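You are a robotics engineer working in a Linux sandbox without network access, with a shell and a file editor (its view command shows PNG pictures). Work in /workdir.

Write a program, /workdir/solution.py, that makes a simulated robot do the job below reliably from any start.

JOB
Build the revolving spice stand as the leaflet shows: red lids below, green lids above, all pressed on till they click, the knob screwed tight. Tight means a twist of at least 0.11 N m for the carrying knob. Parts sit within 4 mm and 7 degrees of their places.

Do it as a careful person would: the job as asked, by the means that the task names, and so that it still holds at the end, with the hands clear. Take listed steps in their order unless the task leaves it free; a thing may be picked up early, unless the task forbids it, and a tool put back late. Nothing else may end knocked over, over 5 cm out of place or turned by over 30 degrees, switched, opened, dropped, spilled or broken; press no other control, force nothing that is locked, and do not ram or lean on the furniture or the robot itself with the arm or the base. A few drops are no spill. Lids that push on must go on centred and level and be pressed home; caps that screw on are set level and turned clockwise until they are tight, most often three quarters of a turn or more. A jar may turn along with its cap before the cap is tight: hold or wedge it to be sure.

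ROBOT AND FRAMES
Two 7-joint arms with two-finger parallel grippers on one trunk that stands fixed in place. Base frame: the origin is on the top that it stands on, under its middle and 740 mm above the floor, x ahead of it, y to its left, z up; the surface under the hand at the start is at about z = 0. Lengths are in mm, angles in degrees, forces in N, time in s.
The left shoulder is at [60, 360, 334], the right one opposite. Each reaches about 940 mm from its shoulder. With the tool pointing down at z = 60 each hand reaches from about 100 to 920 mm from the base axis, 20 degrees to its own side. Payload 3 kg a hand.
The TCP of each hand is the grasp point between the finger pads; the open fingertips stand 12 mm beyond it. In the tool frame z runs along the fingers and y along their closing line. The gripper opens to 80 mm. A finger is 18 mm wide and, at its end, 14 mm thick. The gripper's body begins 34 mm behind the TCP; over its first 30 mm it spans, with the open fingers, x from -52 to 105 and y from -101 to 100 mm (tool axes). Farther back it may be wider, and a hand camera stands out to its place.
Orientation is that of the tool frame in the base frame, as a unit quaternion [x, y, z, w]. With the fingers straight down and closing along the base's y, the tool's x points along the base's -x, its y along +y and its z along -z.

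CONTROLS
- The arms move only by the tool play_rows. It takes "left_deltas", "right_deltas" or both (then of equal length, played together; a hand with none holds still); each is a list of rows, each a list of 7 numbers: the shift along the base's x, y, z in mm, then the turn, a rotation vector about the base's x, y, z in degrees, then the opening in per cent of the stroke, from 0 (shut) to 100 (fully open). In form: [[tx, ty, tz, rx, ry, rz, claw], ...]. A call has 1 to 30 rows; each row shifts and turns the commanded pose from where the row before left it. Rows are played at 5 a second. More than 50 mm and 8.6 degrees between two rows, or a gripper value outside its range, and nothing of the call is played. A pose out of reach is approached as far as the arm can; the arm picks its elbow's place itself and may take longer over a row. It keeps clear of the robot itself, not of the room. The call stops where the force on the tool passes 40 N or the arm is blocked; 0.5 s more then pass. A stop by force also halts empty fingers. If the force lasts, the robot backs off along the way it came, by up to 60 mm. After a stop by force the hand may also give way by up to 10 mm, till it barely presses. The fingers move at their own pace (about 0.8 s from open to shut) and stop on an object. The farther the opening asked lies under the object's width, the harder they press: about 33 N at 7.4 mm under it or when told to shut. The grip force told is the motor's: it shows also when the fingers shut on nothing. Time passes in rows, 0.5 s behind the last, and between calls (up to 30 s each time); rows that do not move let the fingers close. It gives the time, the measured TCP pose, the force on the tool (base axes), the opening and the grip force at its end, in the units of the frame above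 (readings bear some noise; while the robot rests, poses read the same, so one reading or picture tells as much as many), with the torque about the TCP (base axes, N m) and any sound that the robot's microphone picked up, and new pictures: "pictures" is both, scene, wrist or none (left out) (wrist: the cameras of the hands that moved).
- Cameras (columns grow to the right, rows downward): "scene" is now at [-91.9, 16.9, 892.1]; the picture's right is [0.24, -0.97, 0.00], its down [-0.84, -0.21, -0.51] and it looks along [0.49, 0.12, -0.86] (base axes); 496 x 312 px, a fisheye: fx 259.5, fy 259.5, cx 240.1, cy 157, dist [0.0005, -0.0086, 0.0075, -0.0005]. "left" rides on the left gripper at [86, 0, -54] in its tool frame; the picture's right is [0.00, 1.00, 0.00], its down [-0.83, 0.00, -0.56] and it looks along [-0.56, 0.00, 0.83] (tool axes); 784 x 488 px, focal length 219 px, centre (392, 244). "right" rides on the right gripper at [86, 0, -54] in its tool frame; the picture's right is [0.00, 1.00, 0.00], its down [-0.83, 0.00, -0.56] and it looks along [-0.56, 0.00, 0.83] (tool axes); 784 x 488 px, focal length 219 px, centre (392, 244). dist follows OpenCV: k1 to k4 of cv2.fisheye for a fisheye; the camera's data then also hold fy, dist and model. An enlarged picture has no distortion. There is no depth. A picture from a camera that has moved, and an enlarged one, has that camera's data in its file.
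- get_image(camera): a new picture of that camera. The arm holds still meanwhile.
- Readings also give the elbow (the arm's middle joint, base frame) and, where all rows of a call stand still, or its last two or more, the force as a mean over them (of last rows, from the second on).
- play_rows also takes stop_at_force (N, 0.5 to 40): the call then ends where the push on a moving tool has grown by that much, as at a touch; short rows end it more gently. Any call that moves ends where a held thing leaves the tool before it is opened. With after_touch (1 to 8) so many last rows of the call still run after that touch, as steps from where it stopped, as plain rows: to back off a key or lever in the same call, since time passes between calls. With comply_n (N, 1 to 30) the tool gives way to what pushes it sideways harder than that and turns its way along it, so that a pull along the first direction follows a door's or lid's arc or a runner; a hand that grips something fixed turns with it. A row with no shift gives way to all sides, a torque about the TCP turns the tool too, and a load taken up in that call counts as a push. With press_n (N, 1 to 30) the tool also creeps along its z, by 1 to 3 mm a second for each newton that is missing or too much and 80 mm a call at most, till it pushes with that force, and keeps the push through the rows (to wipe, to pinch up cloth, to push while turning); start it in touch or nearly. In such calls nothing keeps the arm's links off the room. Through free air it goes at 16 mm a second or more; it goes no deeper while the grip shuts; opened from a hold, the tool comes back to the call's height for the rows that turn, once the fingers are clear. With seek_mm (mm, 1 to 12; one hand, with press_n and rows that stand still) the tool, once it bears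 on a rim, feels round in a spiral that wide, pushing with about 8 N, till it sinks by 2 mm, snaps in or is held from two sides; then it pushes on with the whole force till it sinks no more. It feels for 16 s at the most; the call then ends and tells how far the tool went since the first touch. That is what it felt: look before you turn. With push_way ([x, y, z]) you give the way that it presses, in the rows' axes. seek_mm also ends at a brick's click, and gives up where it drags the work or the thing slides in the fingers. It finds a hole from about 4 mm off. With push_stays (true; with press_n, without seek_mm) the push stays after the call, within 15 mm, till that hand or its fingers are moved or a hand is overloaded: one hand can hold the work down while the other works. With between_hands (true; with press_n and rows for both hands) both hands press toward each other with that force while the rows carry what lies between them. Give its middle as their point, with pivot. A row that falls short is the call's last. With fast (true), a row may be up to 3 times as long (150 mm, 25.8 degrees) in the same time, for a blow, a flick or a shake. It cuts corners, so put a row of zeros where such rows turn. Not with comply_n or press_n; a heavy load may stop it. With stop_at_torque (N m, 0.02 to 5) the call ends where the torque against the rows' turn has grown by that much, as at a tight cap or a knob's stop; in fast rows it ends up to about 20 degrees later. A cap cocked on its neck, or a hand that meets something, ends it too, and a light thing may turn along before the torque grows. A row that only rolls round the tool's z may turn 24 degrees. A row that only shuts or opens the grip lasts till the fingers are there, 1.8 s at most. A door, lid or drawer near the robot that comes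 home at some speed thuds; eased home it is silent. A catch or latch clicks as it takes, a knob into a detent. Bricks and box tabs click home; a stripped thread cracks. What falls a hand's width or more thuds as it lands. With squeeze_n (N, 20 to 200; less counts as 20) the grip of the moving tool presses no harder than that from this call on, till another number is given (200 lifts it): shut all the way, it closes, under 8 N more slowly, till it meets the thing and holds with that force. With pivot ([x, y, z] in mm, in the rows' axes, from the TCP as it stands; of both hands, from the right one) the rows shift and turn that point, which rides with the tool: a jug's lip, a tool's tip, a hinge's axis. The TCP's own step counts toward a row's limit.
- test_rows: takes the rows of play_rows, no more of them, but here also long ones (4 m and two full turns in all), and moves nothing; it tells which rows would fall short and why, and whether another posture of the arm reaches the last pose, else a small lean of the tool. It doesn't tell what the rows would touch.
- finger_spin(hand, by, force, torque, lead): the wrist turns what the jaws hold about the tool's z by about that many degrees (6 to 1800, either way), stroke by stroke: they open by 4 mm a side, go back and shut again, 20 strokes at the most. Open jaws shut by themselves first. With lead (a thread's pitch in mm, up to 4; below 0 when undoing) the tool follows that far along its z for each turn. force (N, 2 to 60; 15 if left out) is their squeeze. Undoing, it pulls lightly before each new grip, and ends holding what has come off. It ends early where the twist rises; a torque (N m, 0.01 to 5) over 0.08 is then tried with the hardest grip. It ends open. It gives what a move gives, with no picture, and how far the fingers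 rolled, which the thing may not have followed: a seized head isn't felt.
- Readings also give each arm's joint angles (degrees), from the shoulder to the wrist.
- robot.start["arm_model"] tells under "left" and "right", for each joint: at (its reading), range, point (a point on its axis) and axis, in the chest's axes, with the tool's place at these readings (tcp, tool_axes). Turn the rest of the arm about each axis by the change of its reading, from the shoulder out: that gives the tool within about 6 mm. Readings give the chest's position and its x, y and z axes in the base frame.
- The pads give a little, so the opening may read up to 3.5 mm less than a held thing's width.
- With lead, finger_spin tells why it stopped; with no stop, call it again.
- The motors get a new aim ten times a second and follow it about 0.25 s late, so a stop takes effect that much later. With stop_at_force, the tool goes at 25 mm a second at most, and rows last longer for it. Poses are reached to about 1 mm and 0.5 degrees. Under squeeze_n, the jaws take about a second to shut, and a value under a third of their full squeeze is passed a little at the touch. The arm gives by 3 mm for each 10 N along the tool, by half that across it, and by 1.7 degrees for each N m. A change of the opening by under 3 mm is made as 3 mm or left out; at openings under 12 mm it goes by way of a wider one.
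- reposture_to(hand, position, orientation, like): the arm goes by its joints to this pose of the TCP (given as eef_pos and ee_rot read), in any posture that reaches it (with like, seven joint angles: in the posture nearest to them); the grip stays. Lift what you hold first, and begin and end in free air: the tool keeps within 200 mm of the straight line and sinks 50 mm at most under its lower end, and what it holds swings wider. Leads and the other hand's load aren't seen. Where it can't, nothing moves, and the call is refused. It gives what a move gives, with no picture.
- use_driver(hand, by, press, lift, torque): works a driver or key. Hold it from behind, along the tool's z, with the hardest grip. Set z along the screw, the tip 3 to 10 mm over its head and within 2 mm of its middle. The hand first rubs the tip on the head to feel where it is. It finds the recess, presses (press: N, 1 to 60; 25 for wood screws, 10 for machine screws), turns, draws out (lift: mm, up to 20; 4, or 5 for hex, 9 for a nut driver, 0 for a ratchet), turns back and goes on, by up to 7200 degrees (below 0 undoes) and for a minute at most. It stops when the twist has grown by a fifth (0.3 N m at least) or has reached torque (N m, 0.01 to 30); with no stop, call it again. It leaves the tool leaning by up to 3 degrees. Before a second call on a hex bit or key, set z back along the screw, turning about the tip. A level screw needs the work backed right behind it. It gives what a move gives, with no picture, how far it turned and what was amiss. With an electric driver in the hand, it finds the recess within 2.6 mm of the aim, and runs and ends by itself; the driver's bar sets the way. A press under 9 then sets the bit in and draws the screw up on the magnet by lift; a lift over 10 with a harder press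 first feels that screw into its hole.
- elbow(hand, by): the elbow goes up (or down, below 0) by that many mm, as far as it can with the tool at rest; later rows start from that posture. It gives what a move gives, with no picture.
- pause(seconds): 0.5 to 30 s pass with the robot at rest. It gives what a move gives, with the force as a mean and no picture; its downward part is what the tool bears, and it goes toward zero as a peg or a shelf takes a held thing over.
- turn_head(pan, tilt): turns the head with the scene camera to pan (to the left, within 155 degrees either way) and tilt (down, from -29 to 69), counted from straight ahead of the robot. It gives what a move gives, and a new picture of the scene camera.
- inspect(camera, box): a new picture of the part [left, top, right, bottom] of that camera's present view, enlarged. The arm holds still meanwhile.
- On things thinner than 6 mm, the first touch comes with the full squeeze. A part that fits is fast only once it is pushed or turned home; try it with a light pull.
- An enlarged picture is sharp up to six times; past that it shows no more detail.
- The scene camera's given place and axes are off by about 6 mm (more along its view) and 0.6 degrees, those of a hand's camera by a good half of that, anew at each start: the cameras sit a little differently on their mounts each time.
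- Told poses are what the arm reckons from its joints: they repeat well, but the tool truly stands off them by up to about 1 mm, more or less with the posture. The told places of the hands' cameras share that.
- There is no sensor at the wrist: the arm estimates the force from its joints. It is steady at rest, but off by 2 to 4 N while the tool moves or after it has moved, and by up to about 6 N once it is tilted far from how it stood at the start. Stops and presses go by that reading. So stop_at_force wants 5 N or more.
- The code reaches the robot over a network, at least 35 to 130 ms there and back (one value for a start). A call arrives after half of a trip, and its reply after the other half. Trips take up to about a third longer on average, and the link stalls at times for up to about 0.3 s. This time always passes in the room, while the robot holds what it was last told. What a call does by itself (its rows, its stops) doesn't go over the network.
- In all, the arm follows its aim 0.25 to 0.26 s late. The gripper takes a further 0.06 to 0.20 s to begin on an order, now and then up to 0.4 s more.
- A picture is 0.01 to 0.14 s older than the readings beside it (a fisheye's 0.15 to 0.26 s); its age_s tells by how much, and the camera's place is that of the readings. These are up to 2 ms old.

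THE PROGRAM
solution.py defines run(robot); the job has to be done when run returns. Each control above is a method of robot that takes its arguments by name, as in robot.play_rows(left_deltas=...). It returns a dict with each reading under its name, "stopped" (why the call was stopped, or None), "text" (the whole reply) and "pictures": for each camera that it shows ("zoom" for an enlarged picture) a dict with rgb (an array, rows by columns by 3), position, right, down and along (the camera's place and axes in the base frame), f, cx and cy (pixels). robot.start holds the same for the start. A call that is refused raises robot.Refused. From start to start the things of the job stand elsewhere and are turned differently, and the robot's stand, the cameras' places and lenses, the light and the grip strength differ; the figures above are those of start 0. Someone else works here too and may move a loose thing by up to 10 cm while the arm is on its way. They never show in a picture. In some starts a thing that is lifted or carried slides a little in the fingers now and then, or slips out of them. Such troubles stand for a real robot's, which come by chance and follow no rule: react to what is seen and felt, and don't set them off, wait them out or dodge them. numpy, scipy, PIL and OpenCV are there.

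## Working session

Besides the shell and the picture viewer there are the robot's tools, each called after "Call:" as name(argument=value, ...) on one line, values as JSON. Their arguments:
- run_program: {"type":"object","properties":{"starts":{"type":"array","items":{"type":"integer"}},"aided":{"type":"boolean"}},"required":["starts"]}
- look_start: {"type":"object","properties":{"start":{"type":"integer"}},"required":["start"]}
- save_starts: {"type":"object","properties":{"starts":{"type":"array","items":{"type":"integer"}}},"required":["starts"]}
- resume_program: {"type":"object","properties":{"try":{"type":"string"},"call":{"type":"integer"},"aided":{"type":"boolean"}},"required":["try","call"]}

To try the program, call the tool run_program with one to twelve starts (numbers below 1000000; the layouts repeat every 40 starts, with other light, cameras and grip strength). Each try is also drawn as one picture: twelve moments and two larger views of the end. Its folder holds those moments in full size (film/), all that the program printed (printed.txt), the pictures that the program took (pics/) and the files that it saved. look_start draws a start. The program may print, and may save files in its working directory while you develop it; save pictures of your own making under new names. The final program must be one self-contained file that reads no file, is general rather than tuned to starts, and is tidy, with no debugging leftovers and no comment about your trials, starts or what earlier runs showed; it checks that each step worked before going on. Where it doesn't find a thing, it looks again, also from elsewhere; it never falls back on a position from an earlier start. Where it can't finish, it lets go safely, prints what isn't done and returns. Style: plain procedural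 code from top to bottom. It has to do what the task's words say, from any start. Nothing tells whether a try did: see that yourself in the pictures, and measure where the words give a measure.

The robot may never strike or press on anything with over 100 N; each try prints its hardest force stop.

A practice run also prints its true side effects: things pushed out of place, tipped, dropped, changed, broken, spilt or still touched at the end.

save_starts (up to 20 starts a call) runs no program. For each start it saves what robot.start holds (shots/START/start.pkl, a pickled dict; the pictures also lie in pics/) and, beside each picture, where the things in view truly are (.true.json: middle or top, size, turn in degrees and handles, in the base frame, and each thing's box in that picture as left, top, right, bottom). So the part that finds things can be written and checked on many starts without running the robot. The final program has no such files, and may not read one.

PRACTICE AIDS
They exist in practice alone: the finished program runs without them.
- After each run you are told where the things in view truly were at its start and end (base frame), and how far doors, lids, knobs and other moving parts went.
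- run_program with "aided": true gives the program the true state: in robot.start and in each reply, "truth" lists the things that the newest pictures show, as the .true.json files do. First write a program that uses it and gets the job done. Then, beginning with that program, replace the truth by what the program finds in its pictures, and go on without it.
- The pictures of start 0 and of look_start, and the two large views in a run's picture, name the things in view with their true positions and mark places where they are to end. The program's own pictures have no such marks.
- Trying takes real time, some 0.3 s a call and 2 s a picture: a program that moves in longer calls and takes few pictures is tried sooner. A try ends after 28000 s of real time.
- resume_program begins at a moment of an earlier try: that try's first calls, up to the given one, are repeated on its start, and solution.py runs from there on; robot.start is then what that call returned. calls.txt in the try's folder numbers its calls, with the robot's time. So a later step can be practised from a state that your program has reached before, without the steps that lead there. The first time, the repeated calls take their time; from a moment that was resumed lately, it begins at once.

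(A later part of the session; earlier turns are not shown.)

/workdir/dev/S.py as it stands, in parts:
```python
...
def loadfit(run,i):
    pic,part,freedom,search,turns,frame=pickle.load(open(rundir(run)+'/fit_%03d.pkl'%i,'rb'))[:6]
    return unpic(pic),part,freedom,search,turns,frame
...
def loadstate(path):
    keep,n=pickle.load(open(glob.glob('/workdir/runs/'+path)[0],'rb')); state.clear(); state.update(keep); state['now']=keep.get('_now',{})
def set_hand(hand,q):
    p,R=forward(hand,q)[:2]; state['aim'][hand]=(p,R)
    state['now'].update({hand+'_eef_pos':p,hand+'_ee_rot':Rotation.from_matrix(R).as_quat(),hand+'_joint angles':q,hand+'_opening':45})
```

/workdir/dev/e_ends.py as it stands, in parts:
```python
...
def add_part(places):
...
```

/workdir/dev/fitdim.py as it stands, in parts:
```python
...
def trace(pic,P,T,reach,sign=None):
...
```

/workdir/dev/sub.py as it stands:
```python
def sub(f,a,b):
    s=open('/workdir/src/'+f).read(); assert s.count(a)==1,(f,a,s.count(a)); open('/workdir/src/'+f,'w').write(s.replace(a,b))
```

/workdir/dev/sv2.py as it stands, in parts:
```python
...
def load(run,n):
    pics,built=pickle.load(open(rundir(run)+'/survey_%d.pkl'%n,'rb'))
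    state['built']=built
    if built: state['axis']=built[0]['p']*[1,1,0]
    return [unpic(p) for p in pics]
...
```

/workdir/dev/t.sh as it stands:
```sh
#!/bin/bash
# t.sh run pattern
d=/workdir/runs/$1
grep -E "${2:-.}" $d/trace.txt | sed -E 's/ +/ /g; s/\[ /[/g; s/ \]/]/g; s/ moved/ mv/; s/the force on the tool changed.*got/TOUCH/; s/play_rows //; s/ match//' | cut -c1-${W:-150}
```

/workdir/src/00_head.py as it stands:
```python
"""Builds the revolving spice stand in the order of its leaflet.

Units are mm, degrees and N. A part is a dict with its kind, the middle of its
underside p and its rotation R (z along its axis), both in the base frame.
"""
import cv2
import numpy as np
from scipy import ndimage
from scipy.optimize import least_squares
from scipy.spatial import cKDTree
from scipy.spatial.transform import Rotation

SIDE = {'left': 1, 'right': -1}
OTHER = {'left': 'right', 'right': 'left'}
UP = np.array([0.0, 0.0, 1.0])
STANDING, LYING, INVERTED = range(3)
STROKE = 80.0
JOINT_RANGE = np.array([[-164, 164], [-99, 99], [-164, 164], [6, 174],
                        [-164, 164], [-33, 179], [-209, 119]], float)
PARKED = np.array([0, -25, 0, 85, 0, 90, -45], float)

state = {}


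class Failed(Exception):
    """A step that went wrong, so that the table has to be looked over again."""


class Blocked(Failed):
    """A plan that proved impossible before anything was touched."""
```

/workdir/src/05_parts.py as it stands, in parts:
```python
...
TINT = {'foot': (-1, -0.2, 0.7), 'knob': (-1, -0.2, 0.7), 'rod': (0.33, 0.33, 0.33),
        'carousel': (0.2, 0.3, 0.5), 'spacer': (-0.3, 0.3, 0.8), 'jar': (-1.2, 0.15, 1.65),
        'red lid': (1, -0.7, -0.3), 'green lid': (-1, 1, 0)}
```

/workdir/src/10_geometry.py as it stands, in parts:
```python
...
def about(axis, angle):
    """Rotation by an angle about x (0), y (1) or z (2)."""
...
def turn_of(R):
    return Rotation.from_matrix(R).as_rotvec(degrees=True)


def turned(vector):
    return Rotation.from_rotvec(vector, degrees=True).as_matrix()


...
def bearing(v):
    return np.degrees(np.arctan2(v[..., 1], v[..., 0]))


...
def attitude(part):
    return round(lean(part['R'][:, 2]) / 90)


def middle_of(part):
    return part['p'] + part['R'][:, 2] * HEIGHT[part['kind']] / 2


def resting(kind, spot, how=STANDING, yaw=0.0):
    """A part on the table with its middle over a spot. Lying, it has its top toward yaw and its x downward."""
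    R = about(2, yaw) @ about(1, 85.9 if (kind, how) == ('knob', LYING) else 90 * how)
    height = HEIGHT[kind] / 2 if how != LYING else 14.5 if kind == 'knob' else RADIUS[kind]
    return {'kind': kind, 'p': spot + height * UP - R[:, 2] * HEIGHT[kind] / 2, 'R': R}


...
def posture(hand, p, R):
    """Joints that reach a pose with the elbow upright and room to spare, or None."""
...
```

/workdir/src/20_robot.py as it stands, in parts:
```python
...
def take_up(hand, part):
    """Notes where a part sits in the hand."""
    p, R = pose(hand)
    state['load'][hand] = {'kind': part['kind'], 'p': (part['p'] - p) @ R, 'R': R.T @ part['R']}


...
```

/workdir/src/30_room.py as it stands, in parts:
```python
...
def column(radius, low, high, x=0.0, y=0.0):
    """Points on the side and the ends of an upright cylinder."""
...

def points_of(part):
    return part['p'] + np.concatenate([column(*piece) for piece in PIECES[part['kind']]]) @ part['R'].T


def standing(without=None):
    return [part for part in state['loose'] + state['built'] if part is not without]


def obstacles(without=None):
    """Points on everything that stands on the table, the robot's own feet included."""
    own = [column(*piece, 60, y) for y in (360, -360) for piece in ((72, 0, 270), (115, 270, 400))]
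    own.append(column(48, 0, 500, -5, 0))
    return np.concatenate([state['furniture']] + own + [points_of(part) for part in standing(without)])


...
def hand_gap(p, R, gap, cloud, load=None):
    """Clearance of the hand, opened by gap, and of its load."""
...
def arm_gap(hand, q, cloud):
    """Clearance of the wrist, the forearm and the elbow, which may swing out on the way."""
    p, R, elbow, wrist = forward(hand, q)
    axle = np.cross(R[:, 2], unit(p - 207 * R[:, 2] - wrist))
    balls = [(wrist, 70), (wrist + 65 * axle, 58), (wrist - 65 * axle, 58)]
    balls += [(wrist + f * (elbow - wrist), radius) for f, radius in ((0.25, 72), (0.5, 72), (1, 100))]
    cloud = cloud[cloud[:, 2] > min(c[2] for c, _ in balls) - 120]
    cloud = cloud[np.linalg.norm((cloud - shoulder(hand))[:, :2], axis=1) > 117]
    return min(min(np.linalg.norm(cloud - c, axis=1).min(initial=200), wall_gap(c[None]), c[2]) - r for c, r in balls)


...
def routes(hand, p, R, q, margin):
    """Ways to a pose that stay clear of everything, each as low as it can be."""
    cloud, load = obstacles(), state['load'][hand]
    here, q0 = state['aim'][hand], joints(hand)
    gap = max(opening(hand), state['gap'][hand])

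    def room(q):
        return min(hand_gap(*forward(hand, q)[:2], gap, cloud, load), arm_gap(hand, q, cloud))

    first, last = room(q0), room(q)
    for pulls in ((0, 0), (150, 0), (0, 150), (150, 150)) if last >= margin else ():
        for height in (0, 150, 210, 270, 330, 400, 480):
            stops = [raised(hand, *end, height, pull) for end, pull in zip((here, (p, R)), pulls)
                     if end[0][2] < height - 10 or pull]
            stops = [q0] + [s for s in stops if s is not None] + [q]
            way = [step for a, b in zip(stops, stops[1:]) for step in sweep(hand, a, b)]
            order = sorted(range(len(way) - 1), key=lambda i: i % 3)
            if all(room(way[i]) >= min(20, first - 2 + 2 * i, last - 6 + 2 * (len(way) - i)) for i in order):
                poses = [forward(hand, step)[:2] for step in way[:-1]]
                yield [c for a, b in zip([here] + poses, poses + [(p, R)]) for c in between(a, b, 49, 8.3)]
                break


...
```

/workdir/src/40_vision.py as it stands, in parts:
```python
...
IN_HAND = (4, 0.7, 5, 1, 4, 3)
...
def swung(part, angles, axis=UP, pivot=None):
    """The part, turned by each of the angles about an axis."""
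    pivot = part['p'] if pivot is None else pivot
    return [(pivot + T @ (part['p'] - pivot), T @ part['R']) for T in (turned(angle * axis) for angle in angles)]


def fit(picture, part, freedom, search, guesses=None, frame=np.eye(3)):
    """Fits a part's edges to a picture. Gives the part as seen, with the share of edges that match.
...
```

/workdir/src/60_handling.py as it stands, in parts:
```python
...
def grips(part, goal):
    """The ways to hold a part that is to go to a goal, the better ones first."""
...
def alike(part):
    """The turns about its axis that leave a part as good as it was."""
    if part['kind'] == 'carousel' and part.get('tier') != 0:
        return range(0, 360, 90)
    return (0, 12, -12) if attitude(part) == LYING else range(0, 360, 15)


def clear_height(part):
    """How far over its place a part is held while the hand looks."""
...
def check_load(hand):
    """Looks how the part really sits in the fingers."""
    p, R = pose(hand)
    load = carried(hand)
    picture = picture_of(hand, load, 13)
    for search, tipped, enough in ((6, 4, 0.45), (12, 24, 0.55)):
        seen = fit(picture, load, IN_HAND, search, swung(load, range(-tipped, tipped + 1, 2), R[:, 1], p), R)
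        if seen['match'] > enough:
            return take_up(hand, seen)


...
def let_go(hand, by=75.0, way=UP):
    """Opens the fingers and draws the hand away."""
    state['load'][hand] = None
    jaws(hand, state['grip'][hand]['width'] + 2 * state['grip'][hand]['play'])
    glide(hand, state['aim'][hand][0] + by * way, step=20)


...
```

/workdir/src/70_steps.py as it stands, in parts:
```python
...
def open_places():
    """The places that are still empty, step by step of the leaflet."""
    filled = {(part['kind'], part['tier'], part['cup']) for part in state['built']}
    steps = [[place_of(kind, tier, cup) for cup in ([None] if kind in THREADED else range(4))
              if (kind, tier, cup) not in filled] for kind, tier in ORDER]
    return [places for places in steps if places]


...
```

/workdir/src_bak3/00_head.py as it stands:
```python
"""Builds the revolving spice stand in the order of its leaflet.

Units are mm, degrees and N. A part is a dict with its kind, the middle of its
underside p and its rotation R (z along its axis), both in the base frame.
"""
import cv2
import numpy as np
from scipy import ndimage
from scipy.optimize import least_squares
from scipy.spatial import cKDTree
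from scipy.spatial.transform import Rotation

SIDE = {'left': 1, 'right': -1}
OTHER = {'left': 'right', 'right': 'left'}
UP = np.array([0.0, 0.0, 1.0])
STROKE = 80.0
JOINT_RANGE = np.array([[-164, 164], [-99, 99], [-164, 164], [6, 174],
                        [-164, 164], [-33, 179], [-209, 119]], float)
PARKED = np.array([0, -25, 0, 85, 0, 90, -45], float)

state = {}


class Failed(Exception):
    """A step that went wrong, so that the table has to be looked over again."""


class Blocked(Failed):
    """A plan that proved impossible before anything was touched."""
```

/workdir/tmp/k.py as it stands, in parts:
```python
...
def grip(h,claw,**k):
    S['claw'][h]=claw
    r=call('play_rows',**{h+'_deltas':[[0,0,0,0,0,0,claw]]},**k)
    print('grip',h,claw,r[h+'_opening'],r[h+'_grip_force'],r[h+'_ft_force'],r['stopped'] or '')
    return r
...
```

```bash
cd /workdir && cat > dev/why.py <<'EOF'
import sys; sys.path.insert(0,'/workdir/dev')
from S import *
def why(hand,part,grip,cloud):
    gap, over = grip['width'] + 2 * grip['play'], clear_height(part); best=(-99,'P')
    for turn in alike(part):
        frame = part['R'] @ about(2, turn)
        p, R = part['p'] + frame @ grip['p'], frame @ grip['R']; top=p+over*UP
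        ends=[posture(hand,e,R) for e in (p,top)]
        if any(q is None for q in ends): continue
        h=min(hand_gap(a,R,gap,cloud) for a in np.linspace(p,top,4)); a=min(arm_gap(hand,q,cloud) for q in ends)-3
        best=max(best,(min(h,a),'h%d/a%d@%d'%(h,a,bearing(R[:,0]*-1))))
    return best[1]
if __name__=='__main__':
  for arg in sys.argv[1:]:
    f,kind=arg.split(':'); loadstate(f)
    for part in [p for p in state['loose'] if p['kind'].startswith(kind)]:
        print(f,part['kind'],middle_of(part),part['R'][:,2],'axis',state['axis'],'noway',[(h,t) for h,t,_ in state['no way']])
        for h in SIDE: print('  ',h,' '.join('%d:%s'%(g['tilt'],why(h,part,g,obstacles(part))) for g in grips(part,{})))
EOF
python3 dev/why.py 036_start10/failed_739.pkl:green 036_start11/failed_838.pkl:green 036_start7/failed_850.pkl:green 036_start6/failed_659.pkl:knob 036_start8/failed_865.pkl:knob
```

```text
036_start10/failed_739.pkl green lid [ 240.41 -366.91    8.86] [-0.  0.  1.] axis [ 375.09 -143.92    0.  ] noway []
   left 0:h20/a-56@-150 15:h8/a-27@0 -15:h6/a-27@179 30:h-11/a-9@119 -30:h-9/a-9@-60 45:h-3/a-9@104 60:h-40/a-18@59
   right 0:P 15:P -15:P 30:P -30:P 45:h-2/a37@44 60:h-8/a97@-90
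036_start11/failed_838.pkl green lid [ 73.64 217.23   8.67] [ 0. -0.  1.] axis [385.84 -36.42   0.  ] noway []
   left 0:P 15:P -15:P 30:P -30:P 45:h-3/a24@-90 60:h-8/a97@-15
   right 0:h-20/a-48@179 15:h-28/a-30@29 -15:h-28/a-30@-150 30:h-14/a-12@0 -30:h-14/a-12@179 45:h0/a0@-15 60:h-8/a14@-15
036_start7/failed_850.pkl green lid [184.44 343.28   8.82] [-0. -0.  1.] axis [445.57 154.73   0.  ] noway [('right', 45)]
   left 0:P 15:P -15:P 30:P -30:P 45:P 60:h-8/a97@44
   right 0:h-33/a-47@44 15:h-30/a-26@-105 -15:h-30/a-26@74 30:h-20/a9@-105 -30:h-17/a9@74 45:h5/a2@-45 60:h-8/a25@-30
036_start6/failed_659.pkl knob [387.21 -85.86  14.48] [-0.65 -0.76  0.07] axis [ 410.26 -221.93    0.  ] noway []
   left -45:h-17/a-1@-130 70:P 62:P -52:h-17/a24@-121 82:h-25/a33@47 89:h-23/a78@49 -86:h-17/a97@-129
   right -45:P 70:h-17/a22@53 62:P -52:P 82:h-25/a-7@47 89:h-17/a-23@49 -86:h-17/a-31@-129
036_start8/failed_865.pkl knob [139.62  51.8   14.26] [-0.77 -0.63  0.07] axis [308.51 -15.43   0.  ] noway [('left', -86)]
   left -45:h-15/a-60@-151 70:h-34/a24@43 62:h-43/a-6@45 -52:h-40/a-45@-132 82:h-14/a-13@40 89:h-1/a-43@38 -86:h20/a16@-140
   right -45:h-36/a-53@-129 70:h-9/a-19@34 62:h-33/a-59@39 -52:h-40/a-33@-132 82:h-11/a-28@39 89:h-1/a-55@38 -86:h26/a-45@-140
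```

```bash
cd /workdir && nproc; ls dev; W=170 dev/t.sh 036_start1 'knob' | sed -n '4,24p'; echo; W=170 dev/t.sh 036_start12 'knob' | sed -n '8,26p'
```

```text
2
S.py
c1.py
c2.py
c3.py
c4.py
c5.py
dbg.py
drop.py
e1.py
e10.py
e11.py
e2.py
e3.py
e4.py
e5.py
e6.py
e7.py
e8.py
e9.py
e_ends.py
e_flip.py
f1.py
f10.py
f11.py
f2.py
f3.py
f4.py
f5.py
f6.py
f7.py
f8.py
f9.py
fitdim.py
kin.py
lib0.py
none.py
res.sh
show.py
slides.py
sub.py
sum.py
sv.py
sv2.py
t.sh
tr.sh
u.py
v1.py
v2.py
why.py
[118 t=137] fit 24 knob 0.29 p [511.99 -364.35 11.71] mv [53.41 56.4 0.02] turn [-0. -0. 176.1]
[630 t=837] PICK knob right [458.51 -420.8 11.6] tilt -45 cpu 54
[633 t=841] fit 174 knob 0.69 p [454.54 -420.39 11.25] mv [-3.97 0.41 -0.34] turn [-0. 0. 0.17]
[635 t=842] fit 175 knob 0.70 p [454.47 -420.53 11.16] mv [-0.06 -0.14 -0.09] turn [-0. 0. -0.06]
[637 t=845] fit 176 knob 0.57 p [454.37 -420.5 11.56] mv [-0.16 -0.11 0.31] turn [0. -0. 0.12]
[643 t=855] fit 177 knob 0.91 p [483.86 124.01 75.45] mv [-1.61 0.32 1.75] turn [0.07 0.51 -0.65]
[645 t=858] LOWER knob by 14 (6,) rel [104.55 161.38 -0.58] True lag 0.0
[647 t=860] PICK knob left [486. 123. 0.] tilt 0 cpu 55
[654 t=874] fit 178 knob 0.71 p [490.56 121.61 -0.43] mv [4.56 -1.39 -0.43] turn [-0. -0. -0.63]
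[656 t=875] fit 179 knob 0.66 p [490.65 121.57 -0.59] mv [0.09 -0.05 -0.16] turn [-0. 0. -0.5]
[658 t=878] fit 180 knob 0.81 p [490.84 121.6 -0.54] mv [0.28 -0.01 -0.12] turn [-0. 0. -0.49]
[671 t=892] fit 183 knob 0.74 p [382.03 -38.14 191.84] mv [-0.08 0.22 1.13] turn [0.28 3.26 -0.13]
[671 t=892] FAILED the knob has slid in the fingers
[676 t=898] fit 184 knob 0.87 p [438.72 146.74 74.17] mv [0.06 0.03 -0.73] turn [-0.19 -3.24 0.02]
[678 t=901] LOWER knob by 14 (6,) rel [53.37 185.14 -0.53] True lag 0.0
[726 t=953] fit 185 knob 0.09 p [444.59 679.33 -0.] mv [18.59 -10.67 -0.] turn [-0. -0. -0.]
[726 t=953] fit 186 knob 0.39 p [474.86 681.27 11.89] mv [87.36 -8.73 0.15] turn [-0. -0. -179.38]
[726 t=953] fit 187 knob 0.39 p [475.34 681.26 12.04] mv [0.48 -0.01 0.15] turn [-0. 0. 0.01]
[726 t=953] fit 188 knob 0.34 p [395.66 681.18 12.04] mv [-79.2 -0.1 0.15] turn [-0. -0. 178.88]
[734 t=964] fit 190 knob 0.01 p [389.82 -26.94 155.71] mv [8.06 11.1 5.71] turn [-0.01 0.17 0.01]
[734 t=964] FAILED no knob is in reach

[123 t=135] fit 28 knob 0.26 p [151.61 69.25 11.37] mv [71.85 25.13 -0.01] turn [0. 0. -176.83]
[491 t=581] fit 123 knob 0.14 p [138.75 56.29 0.01] mv [3.75 -6.71 0.01] turn [-0. -0. -0.03]
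[491 t=581] fit 124 knob 0.47 p [80.82 44.41 11.33] mv [-15.68 -18.59 -0.41] turn [-0. 0. 18.64]
[491 t=581] fit 125 knob 0.63 p [80.72 44.6 10.95] mv [-0.11 0.19 -0.38] turn [-0. 0. -0.73]
[491 t=581] fit 126 knob 0.25 p [152.39 70.19 11.31] mv [71.57 25.77 -0.02] turn [0. 0. -177.99]
[680 t=829] PICK knob right [80.72 44.6 10.95] tilt 62 cpu 56
[687 t=844] fit 184 knob 0.72 p [79.35 44.69 10.97] mv [-1.37 0.09 0.03] turn [0. -0. -0.04]
[689 t=845] fit 185 knob 0.56 p [78.57 44.35 11.03] mv [-0.78 -0.35 0.06] turn [0. -0. -0.1]
[691 t=847] fit 186 knob 0.69 p [83.84 36.21 11.48] mv [4.5 -8.48 0.51] turn [0. -0. 7.71]
[697 t=857] fit 187 knob 0.69 p [434.69 151.58 75.33] mv [-2.53 -0.16 -5.53] turn [-0.03 -3.95 -0.37]
[699 t=860] LOWER knob by 14 (6,) rel [104.06 172.88 0.26] True lag 0.0
[701 t=862] PICK knob left [438. 147. 0.] tilt 0 cpu 57
[708 t=875] fit 188 knob 0.60 p [440.62 142.53 -0.32] mv [2.62 -4.47 -0.32] turn [-0. -0. -0.34]
[710 t=876] fit 189 knob 0.74 p [440.67 142.11 -0.5] mv [0.05 -0.42 -0.18] turn [-0. -0. -0.07]
[712 t=878] fit 190 knob 0.77 p [440.81 141.88 -0.47] mv [0.19 -0.65 -0.14] turn [-0. -0. 0.05]
[724 t=890] fit 193 knob 0.73 p [335.13 -26. 190.83] mv [-0.06 0.1 2.05] turn [0.02 3.45 -0.01]
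[724 t=890] FAILED the knob has slid in the fingers
[729 t=896] fit 194 knob 0.85 p [438.22 146.79 74.33] mv [0.3 -0.48 -1.51] turn [-0.06 -3.21 0.02]
[731 t=898] LOWER knob by 14 (6,) rel [104.99 171.55 -0.97] False lag 1.0
```

```bash
cd /workdir && python3 -c "
from PIL import Image
a=[Image.open('runs/036_start%d/film.png'%s).crop((0,600,640,1000)) for s in (1,12)]
im=Image.new('RGB',(1280,400)); im.paste(a[0],(0,0)); im.paste(a[1],(640,0)); im.save('tmp/a.png')"
```

```text
(no output)
```

View /workdir/tmp/a.png

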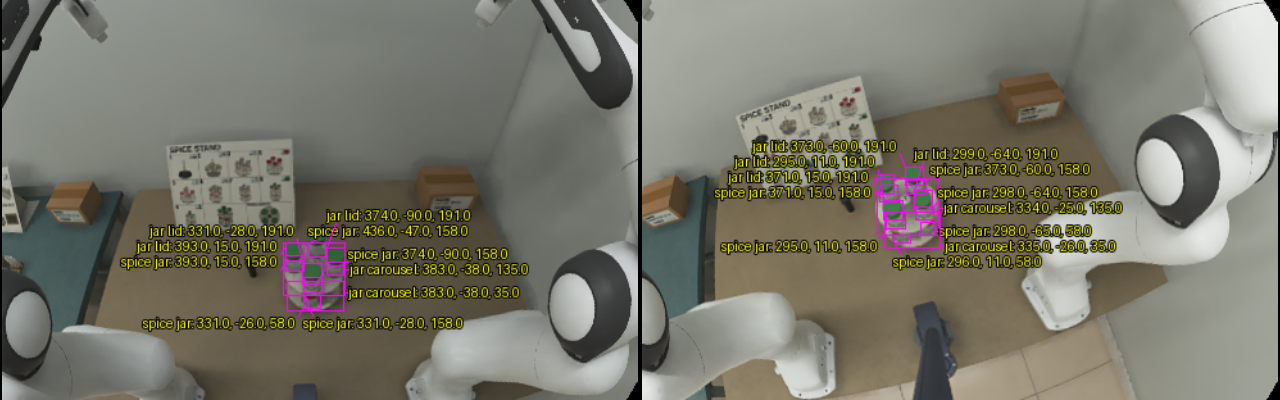

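```bash
cd /workdir && cat dev/show.py | head -12; python3 -c "
from PIL import Image
fs=['runs/036_start1/fit_183.jpg','runs/036_start1/fit_184.jpg','runs/036_start12/fit_193.jpg','runs/036_start12/fit_186.jpg']
ims=[Image.open(f) for f in fs]; ims=[i.resize((int(i.width*420/i.height),420)) for i in ims]
im=Image.new('RGB',(sum(i.width for i in ims),420)); x=0
for i in ims: im.paste(i,(x,0)); x+=i.width
im.save('tmp/a.png'); print(im.size)"
```

```text
#!/usr/bin/env python3
"""show.py run [fit numbers | pics names] -> tmp/a.png"""
import sys,glob; sys.path.insert(0,'/workdir/dev')
from u import *
d='/workdir/runs/'+sys.argv[1]; ims=[]
for a in sys.argv[2:]:
    if ':' in a and a[0].isdigit(): f=[d+'/fit_%03d.jpg'%i for i in range(int(a.split(':')[0]),int(a.split(':')[1])+1)]
    elif a.isdigit(): f=[d+'/fit_%03d.jpg'%int(a)]
    elif '/' in a: f=sorted(glob.glob('/workdir/runs/'+a))
    else: f=sorted(glob.glob(d+'/pics/*'+a+'*.png'))
    for x in f:
        im=np.array(Image.open(x).convert('RGB'))
(2696, 420)
```

View /workdir/tmp/a.png

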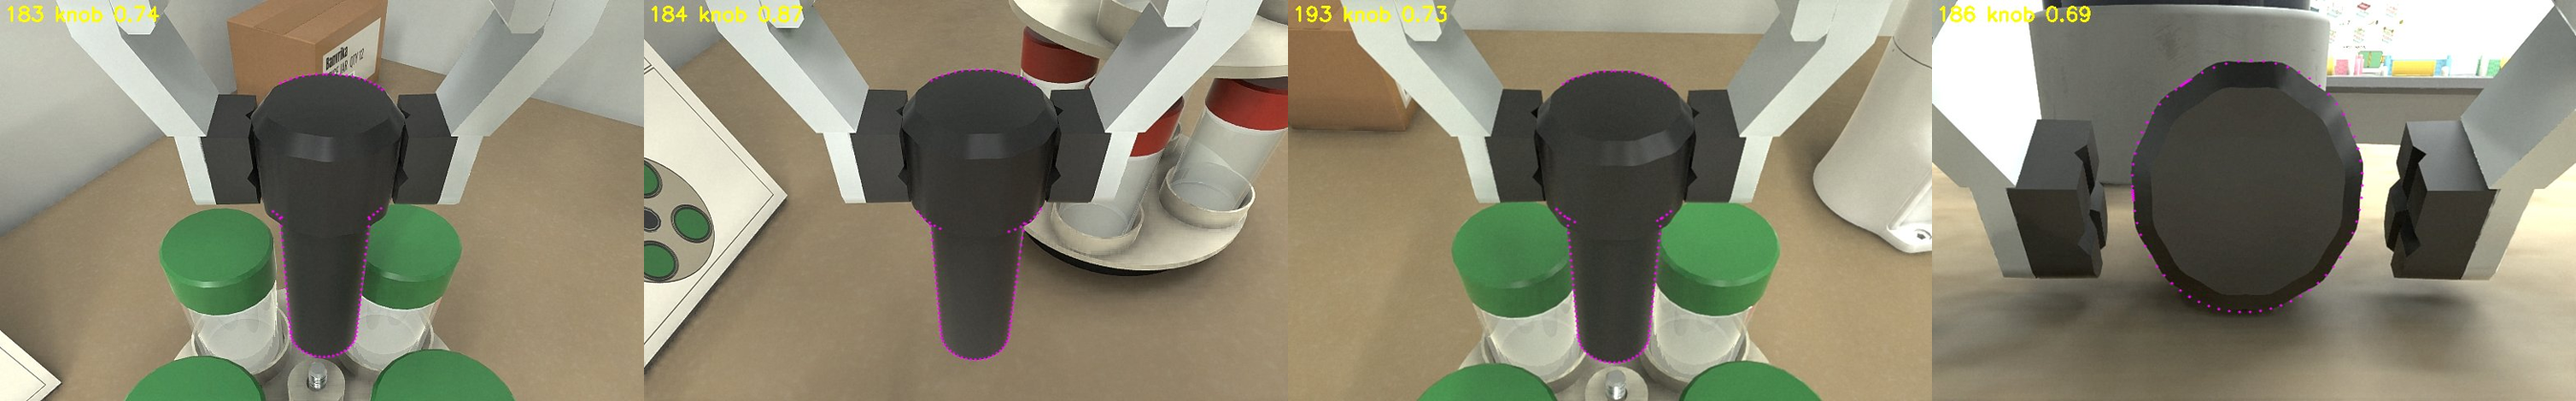

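```bash
cd /workdir && cat dev/slides.py | head -20; cat > dev/c6.py <<'EOF'
import sys; sys.path.insert(0,'/workdir/dev')
import S
from S import *
import re
cases=[]
for d in sorted(glob.glob('runs/03[0-6]_*')):
    for l in open(d+'/trace.txt'):
        m=re.search(r'fit (\d+) knob',l)
        if m:
            try: f=loadfit(d[5:],int(m[1]))
            except Exception: continue
            if tuple(f[2])==IN_HAND and f[1]['p'][2]>140: cases.append((d[5:],int(m[1]),f))
for d,i,(pic,part,fr,search,g,frame) in cases:
    out=''
    for tint in ((-1,-.2,.7),(-.33,-.33,-.33),(-.6,-.6,.3)):
        TINT['knob']=tint
        for s,gg in ((search,g),(0.3,None)):
            r=fit(pic,part,fr,s,gg,frame); out+=' | %.2f x%.1f z%.1f t%.1f'%(r['match'],*((r['p']-part['p'])@frame)[[0,2]],(turn_of(r['R']@part['R'].T)@frame)[1])
    print(d[:3]+d[9:],i,'z%d'%part['p'][2],out)
EOF
python3 dev/c6.py
```

```text
import sys,re,pickle,glob; import numpy as np
for d in sorted(sum([glob.glob('/workdir/runs/'+a) for a in sys.argv[1:]],[])):
    for l in open(d+'/trace.txt'):
        m=re.search(r'^\[(\d+).* fit (\d+) (.*) match (\S+) p \[(.*?)\] moved \[(.*?)\] turn \[(.*?)\]',l)
        if not m: continue
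        mv=np.array(m[6].split(),float); tn=np.array(m[7].split(),float)
        if max(abs(mv).max(),abs(tn[:2]).max())>1.9:
            fr=pickle.load(open(d+'/fit_%03d.pkl'%int(m[2]),'rb'))[2]
            if fr[0]==4: print(d[-12:],'call',m[1],'fit',m[2],m[3],m[4],mv,tn)Traceback (most recent call last):
  File "/workdir/dev/c6.py", line 7, in <module>
    for l in open(d+'/trace.txt'):
             ~~~~^^^^^^^^^^^^^^^^
FileNotFoundError: [Errno 2] No such file or directory: 'runs/031_start0/trace.txt'
```

```bash
cd /workdir && sed -i "s#glob.glob('runs/03\[0-6\]_\*')#glob.glob('runs/030_*')+glob.glob('runs/036_*')+glob.glob('runs/029_*')#" dev/c6.py && python3 dev/c6.py; python3 dev/slides.py '036_*' | cut -c1-120 | head -40
```

```text
s/036_start1 call 256 fit 64 jar 0.39 [-4.41  0.17 -7.41] [ 0.11 -2.09 -0.21]
s/036_start1 call 256 fit 65 jar 0.39 [-4.48  0.16 -7.39] [ 0.1  -2.09 -0.22]
s/036_start1 call 354 fit 93 red lid 0.82 [2.76 1.8  0.25] [ 0.02  2.92 -0.07]
s/036_start1 call 433 fit 115 jar 0.45 [-4.37 -0.54  1.38] [ 0.79 -1.7   0.19]
s/036_start1 call 474 fit 126 jar 0.29 [ 1.55 -0.23 -2.75] [-0.03 -0.77 -0.51]
s/036_start1 call 474 fit 127 jar 0.23 [-2.44 -0.07 -0.31] [-0.02 -0.95 -0.24]
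s/036_start1 call 493 fit 132 jar 0.27 [-7.14  0.62  2.3 ] [ 0.1  -3.05  0.04]
s/036_start1 call 493 fit 133 jar 0.20 [8.9  0.21 4.19] [-0.08 10.03  0.1 ]
s/036_start1 call 512 fit 138 jar 0.27 [-4.42  0.28 -1.82] [-0.03 -1.98 -0.4 ]
s/036_start1 call 512 fit 139 jar 0.27 [-3.06  0.56  0.63] [-0.04  0.77 -0.74]
s/036_start1 call 558 fit 151 green lid 0.91 [ 0.17  2.15 -0.04] [-0.15  0.02  0.01]
s/036_start1 call 671 fit 183 knob 0.74 [-0.08  0.22  1.13] [ 0.28  3.26 -0.13]
s/036_start1 call 676 fit 184 knob 0.87 [ 0.06  0.03 -0.73] [-0.19 -3.24  0.02]
/036_start11 call 583 fit 149 red lid 1.00 [-0.74  0.56  3.02] [ 0.36  1.05 -0.07]
/036_start11 call 680 fit 177 jar 0.39 [-0.41 -0.41 -1.21] [-0.07 -2.07 -0.02]
/036_start11 call 699 fit 184 jar 0.39 [ 5.04  0.2  -1.41] [ 0.12  0.22 -0.31]
/036_start11 call 699 fit 185 jar 0.44 [ 2.56  0.76 -0.43] [ 0.03  0.34 -0.07]
/036_start11 call 719 fit 191 jar 0.34 [-6.85 -0.52 -0.13] [-0.03 -4.51 -0.14]
/036_start11 call 719 fit 192 jar 0.32 [-9.38  0.04 -2.63] [-0.09 -8.61 -0.43]
/036_start12 call 324 fit 89 red lid 0.81 [-0.14  0.96  0.44] [-0.46  3.14 -2.47]
/036_start12 call 348 fit 94 red lid 0.73 [-2.47  0.81  0.98] [ 0.07 -0.67  0.73]
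/036_start12 call 584 fit 154 jar 0.16 [ 12.28  -0.31 -10.66] [ 0.27 24.6  -0.75]
/036_start12 call 697 fit 187 knob 0.69 [-2.53 -0.16 -5.53] [-0.03 -3.95 -0.37]
/036_start12 call 724 fit 193 knob 0.73 [-0.06  0.1   2.05] [ 0.02  3.45 -0.01]
/036_start12 call 729 fit 194 knob 0.85 [ 0.3  -0.48 -1.51] [-0.06 -3.21  0.02]
s/036_start3 call 377 fit 109 jar 0.38 [-4.06  0.14  1.5 ] [-0.33 -1.54  0.75]
s/036_start3 call 401 fit 117 red lid 0.92 [0.29 0.38 3.23] [-0.19  0.1  -0.  ]
s/036_start3 call 688 fit 203 jar 0.25 [-3.62 -0.64  2.81] [0.09 0.8  0.44]
s/036_start3 call 688 fit 204 jar 0.30 [-11.62   0.16  -0.97] [-0.19 -6.33 -0.94]
s/036_start3 call 728 fit 214 jar 0.34 [-7.08  0.1   2.23] [-0.36 -2.95 -0.17]
s/036_start3 call 728 fit 215 jar 0.40 [-4.89 -0.27  1.73] [-0.25 -2.01 -0.08]
s/036_start6 call 519 fit 160 jar 0.21 [-5.61 -0.08  2.61] [-0.1  -1.57  0.51]
s/036_start6 call 519 fit 161 jar 0.20 [-5.68 -0.04  2.68] [-0.08 -1.52  0.41]
s/036_start7 call 531 fit 143 spacer 0.39 [10.05  0.12 -4.65] [-0.01  2.93  0.  ]
s/036_start7 call 531 fit 144 spacer 0.30 [15.68 -0.47 -7.26] [-0.12  4.28  0.08]
s/036_start7 call 643 fit 175 jar 0.38 [-4.54 -0.28 -1.52] [ 0.89 -4.8   0.63]
s/036_start7 call 643 fit 176 jar 0.36 [-3.65 -0.13 -0.53] [ 0.78 -3.32  0.42]
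s/036_start8 call 234 fit 63 jar 0.28 [ 1.1   1.12 -3.7 ] [-0.72 -3.52 -0.34]
s/036_start8 call 302 fit 83 red lid 0.86 [2.61 0.66 0.11] [ 0.17 -0.06  0.  ]
s/036_start8 call 793 fit 215 green lid 1.00 [-0.15 -0.73  2.51] [-0.14 -1.52 -0.03]Traceback (most recent call last):
  File "/workdir/dev/c6.py", line 18, in <module>
    r=fit(pic,part,fr,s,gg,frame); out+=' | %.2f x%.1f z%.1f t%.1f'%(r['match'],*((r['p']-part['p'])@frame)[[0,2]],(turn_of(r['R']@part['R'].T)@frame)[1])
  File "<string>", line 602, in fit
  File "<string>", line 562, in outline
KeyError: 'own'
```

```bash
cd /workdir && sed -i "s#    out=''#    out=''; pic.setdefault('own',own_screens(part))#; s#^cases=\[\]#cases=[]; state['built']=[]#" dev/c6.py && python3 dev/c6.py
```

```text
0295 128 z193  | 0.70 x0.0 z0.4 t-0.2 | 0.71 x0.0 z0.4 t-0.2 | 0.83 x0.0 z0.4 t-0.1 | 0.79 x0.0 z0.4 t-0.1 | 0.80 x0.0 z0.4 t-0.1 | 0.80 x0.0 z0.5 t-0.1
0295 129 z157  | 0.77 x-0.3 z0.0 t-0.1 | 0.77 x-0.2 z0.0 t-0.1 | 0.78 x-0.2 z-0.0 t-0.1 | 0.79 x-0.2 z-0.0 t-0.1 | 0.78 x-0.2 z-0.0 t-0.1 | 0.79 x-0.2 z-0.0 t-0.1
03013 179 z192  | 0.72 x0.3 z-0.0 t-0.2 | 0.71 x0.3 z-0.0 t-0.2 | 0.81 x0.3 z-0.1 t-0.1 | 0.84 x0.3 z-0.1 t-0.1 | 0.83 x0.3 z-0.0 t-0.1 | 0.82 x0.3 z-0.0 t-0.1
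03013 180 z158  | 0.79 x-0.7 z0.3 t-0.4 | 0.78 x-0.7 z0.3 t-0.4 | 0.81 x-0.7 z0.2 t-0.4 | 0.83 x-0.7 z0.2 t-0.4 | 0.80 x-0.7 z0.3 t-0.4 | 0.80 x-0.7 z0.3 t-0.4
0302 171 z193  | 0.86 x0.4 z0.8 t-0.0 | 0.85 x0.4 z0.8 t0.0 | 0.86 x0.5 z0.8 t-0.0 | 0.84 x0.5 z0.8 t0.0 | 0.88 x0.5 z0.8 t-0.0 | 0.89 x0.5 z0.8 t-0.0
0302 172 z157  | 0.84 x0.1 z-0.7 t0.3 | 0.81 x0.1 z-0.7 t0.3 | 0.81 x0.1 z-0.7 t0.2 | 0.81 x0.1 z-0.7 t0.2 | 0.85 x0.1 z-0.7 t0.3 | 0.87 x0.1 z-0.7 t0.3
0304 177 z193  | 0.81 x-0.3 z-0.3 t-0.2 | 0.82 x-0.3 z-0.3 t-0.2 | 0.83 x-0.2 z-0.4 t-0.3 | 0.85 x-0.2 z-0.4 t-0.3 | 0.85 x-0.2 z-0.3 t-0.3 | 0.84 x-0.2 z-0.3 t-0.2
0304 178 z158  | 0.78 x-0.4 z0.2 t-0.3 | 0.78 x-0.4 z0.2 t-0.3 | 0.78 x-0.3 z0.1 t-0.3 | 0.78 x-0.3 z0.1 t-0.3 | 0.79 x-0.4 z0.2 t-0.3 | 0.79 x-0.4 z0.2 t-0.3
0360 224 z192  | 0.80 x0.3 z-0.6 t0.0 | 0.78 x0.3 z-0.6 t0.0 | 0.80 x0.3 z-0.6 t0.1 | 0.80 x0.3 z-0.6 t0.1 | 0.78 x0.3 z-0.6 t-0.0 | 0.79 x0.3 z-0.6 t0.1
0360 225 z158  | 0.73 x0.0 z0.0 t0.3 | 0.74 x0.0 z0.0 t0.3 | 0.75 x-0.3 z1.2 t2.8 | 0.77 x0.2 z-0.1 t0.3 | 0.75 x0.1 z-0.0 t0.3 | 0.77 x0.1 z-0.0 t0.3
0361 183 z192  | 0.74 x-0.1 z1.1 t3.3 | 0.74 x0.1 z0.1 t0.1 | 0.76 x0.2 z0.1 t0.0 | 0.77 x0.2 z0.0 t0.0 | 0.77 x0.2 z0.1 t0.0 | 0.76 x0.2 z0.1 t0.0
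03612 193 z192  | 0.73 x-0.1 z2.1 t3.4 | 0.70 x0.5 z0.4 t-0.0 | 0.80 x0.5 z0.4 t0.1 | 0.81 x0.5 z0.4 t0.1 | 0.79 x0.5 z0.5 t0.1 | 0.80 x0.5 z0.5 t0.1
```

```bash
cd /workdir && rm -rf src_bak4 && cp -r src src_bak4 && python3 - <<'EOF'
import sys; sys.path.insert(0,'dev')
from sub import sub
sub('60_handling.py','''    for search, tipped, enough in ((6, 4, 0.45), (12, 24, 0.55)):
        seen = fit(picture, load, IN_HAND, search, swung(load, range(-tipped, tipped + 1, 2), R[:, 1], p), R)
        if seen['match'] > enough:
            return take_up(hand, seen)
''','''    best = fit(picture, load, IN_HAND, 0.3, frame=R)
    for search, tipped, enough in ((6, 4, 0.45), (12, 24, 0.55)):
        seen = fit(picture, load, IN_HAND, search, swung(load, range(-tipped, tipped + 1, 2), R[:, 1], p), R)
        best = seen if seen['match'] > max(best['match'] + 0.08, enough) else best
    if best['match'] > 0.45:
        take_up(hand, best)
''')
# own bases
sub('30_room.py','''    own = [column(*piece, 60, y) for y in (360, -360) for piece in ((72, 0, 270), (115, 270, 400))]
    own.append(column(48, 0, 500, -5, 0))
    return np.concatenate([state['furniture']] + own + [points_of(part) for part in standing(without)])
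''','''    return np.concatenate([OWN, state['furniture']] + [points_of(part) for part in standing(without)])
''')
sub('30_room.py','''def points_of(part):''','''OWN = np.concatenate([column(48, 0, 500, -5, 0)] + [
    column(radius, low, high, x, y + side) for y in (360, -360) for radius, low, high, x, side in (
        (72, 0, 140, 60, 0), (95, 0, 25, 30, 0), (60, 140, 400, 60, 0), (58, 230, 400, 60, 72), (58, 230, 400, 60, -72))])


def points_of(part):''')
sub('30_room.py','''axis=1) > 117]''','''axis=1) > 132]''')
sub('30_room.py','''    for pulls in ((0, 0), (150, 0), (0, 150), (150, 150)) if last >= margin else ():
''','''    for narrow, *pulls in product((0, 4, 9), (0, 150), (0, 150)) if last >= margin else ():
''')
sub('30_room.py','''            order = sorted(range(len(way) - 1), key=lambda i: i % 3)
            if all(room(way[i]) >= min(20, first - 2 + 2 * i, last - 6 + 2 * (len(way) - i)) for i in order):
''','''            rows = np.arange(len(way) - 1)
            needed = np.minimum(*[min(end - 2, 3 if narrow else 20) + 2 * np.maximum(away - narrow, 0)
                                  for end, away in ((first, rows), (last, rows[::-1]))])
            if all(room(way[i]) >= min(20, needed[i]) for i in sorted(rows, key=lambda i: i % 3)):
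''')
sub('30_room.py','''    """Ways to a pose that stay clear of everything, each as low as it can be."""''','''    """Ways to a pose that stay clear of everything, each as low as it can be; only their ends may be narrow."""''')
sub('00_head.py','''import cv2
''','''from itertools import product

import cv2
''')
EOF
cat > dev/H.py <<'EOF'
"""offline planner harness: perfect robot and eyes"""
import sys; sys.path.insert(0,'/workdir/dev')
import S, re, time, copy
from S import *
class R_: 
    class Refused(Exception): pass
LOG=[]
def setpose(hand,p,R):
    n=state['now']; n[hand+'_eef_pos']=p; n[hand+'_ee_rot']=Rotation.from_matrix(R).as_quat()
    q=posture(hand,p,R)
    if q is not None: n[hand+'_joint angles']=q
def fake(control,**k):
    n=state['now']; r={'stopped':None,'text':'snap'}
    if control=='play_rows':
        hand='left' if 'left_deltas' in k else 'right'; p,R=state['aim'][hand]
        for row in k[hand+'_deltas']: p=p+row[:3]; R=turned(np.array(row[3:6]))@R
        n[hand+'_opening']=max(row[6]*.8,state['grip'][hand]['width'] if state['grip'][hand] else 0)
        l=state['load'][hand]
        if l and 'stop_at_force' in k:
            floor=state['pending']['p'][2] if state['pending'] else -1e9
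            z=(p+R@l['p'])[2]
            if z<floor: p=p+(floor-z)*UP; r['stopped']='touch'
        setpose(hand,p,R)
    elif control=='reposture_to':
        setpose(k['hand'],np.array(k['position']),Rotation.from_quat(k['orientation']).as_matrix()); n[k['hand']+'_joint angles']=np.array(k['like'])
    n.update(r); return r
S.call=fake
S.picture_of=lambda *a:None
S.fit=lambda pic,part,*a,**k:{**part,'match':1.}
S.right_way=lambda pic,part:part
S.tighten=lambda hand:let_go(hand,60)
_pick=S.pick
def pick(hand,part,grip):
    LOG.append('%s%s:%s%d'%(part['kind'][0]+part['kind'][1],' LI'[attitude(part)].strip(),hand[0],grip['tilt'])); return _pick(hand,part,grip)
S.pick=pick
def layouts():
    out={}
    for d in sorted(glob.glob('/workdir/runs/03[06]_*'))+sorted(glob.glob('/workdir/runs/03[7-9]_*')+glob.glob('/workdir/runs/0[4-9]*')):
        fs=sorted(glob.glob(d+'/s[0-9]*.pkl'),key=lambda f:int(f.split('/s')[-1][:-4]))
        if not fs: continue
        st=pickle.load(open(fs[0],'rb'))[0]
        if len(st['loose'])!=19 or len(st['built'])!=2: continue
        m=re.search(r'PICK carousel \w+ \[(.*?)\]',open(d+'/trace.txt').read())
        st['loose'].append(resting('carousel',np.array(m[1].split(),float)*[1,1,0],0,10.)); st['built']=st['built'][:1]
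        out[int(d.split('start')[1])%40]=st
    return out
def setup(st,seed=0):
    state.clear(); state.update(copy.deepcopy(st)); state['now']={}; state['robot']=R_; state['no way']=[]; state['pending']=None
    for h in SIDE: set_hand(h,PARKED); state['gap'][h]=80.; state['grip'][h]=state['load'][h]=None
    if seed:
        rng=np.random.default_rng(seed); small=[p for p in state['loose'] if p['kind']!='carousel']
        spots=[middle_of(p)*[1,1,0] for p in small]; rng.shuffle(spots)
        for p,s in zip(small,spots): p.update(resting(p['kind'],s,attitude(p),rng.uniform(0,360)))
        for p in state['loose']:
            if p['kind']=='carousel': p['R']=about(2,rng.uniform(0,360))
def simulate(each=None):
    LOG.clear()
    try:
        for _ in range(60):
            if not open_places(): return 'ok'
            if each: each()
            try: S.add_part(open_places()[0])
            except Blocked as t: LOG.append('[%s]'%t)
        return 'no end'
    except Failed as t: return str(t)
def one(a):
    n,seed=a; setup(L[n],seed*100+n if seed else 0); t=time.process_time(); r=simulate()
    if r!='ok':
        keep={k:v for k,v in state.items() if k not in('robot','now')}; keep['_now']=state['now']; pickle.dump((keep,{}),open('/workdir/runs/h_%d_%d.pkl'%a,'wb'))
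    kind=open_places()[0][0]['kind'] if open_places() else ''
    return '%d/%d %s picks %d cpu %d %s %s'%(n,seed,r,len(LOG),time.process_time()-t,[middle_of(p)[:2].round().tolist() for p in state['loose'] if p['kind']==kind],' '.join(LOG[-6:]) if r!='ok' else '')
L=layouts()
if __name__=='__main__':
    from multiprocessing import Pool
    seeds=[int(s) for s in sys.argv[1].split(',')]; ns=[int(s) for s in sys.argv[2].split(',')] if len(sys.argv)>2 else sorted(L)
    with Pool(2) as P:
        for r in P.imap(one,[(n,s) for s in seeds for n in ns]): print(r,flush=True)
EOF
export OMP_NUM_THREADS=1 OPENBLAS_NUM_THREADS=1; time python3 dev/H.py 0
```

```text
0/0 ok picks 23 cpu 31 [] 
1/0 ok picks 21 cpu 17 [] 
2/0 ok picks 23 cpu 30 [] 
3/0 ok picks 24 cpu 29 [] 
4/0 ok picks 21 cpu 16 [] 
6/0 no knob is in reach picks 19 cpu 36 [[387.0, -85.0]] ja:r30 ja:r-30 gr:l0 gr:r0 gr:r0 gr:l0
7/0 ok picks 26 cpu 37 [] 
8/0 ok picks 23 cpu 30 [] 
9/0 ok picks 22 cpu 19 [] 
10/0 ok picks 21 cpu 17 [] 
11/0 no green lid is in reach picks 18 cpu 26 [[73.0, 219.0]] ja:r0 ja:r-15 ja:r30 gr:r0 gr:r0 gr:r0
12/0 ok picks 21 cpu 20 [] 
13/0 ok picks 23 cpu 28 [] 
real	3m4.611s
user	5m43.504s
sys	0m0.074s
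```

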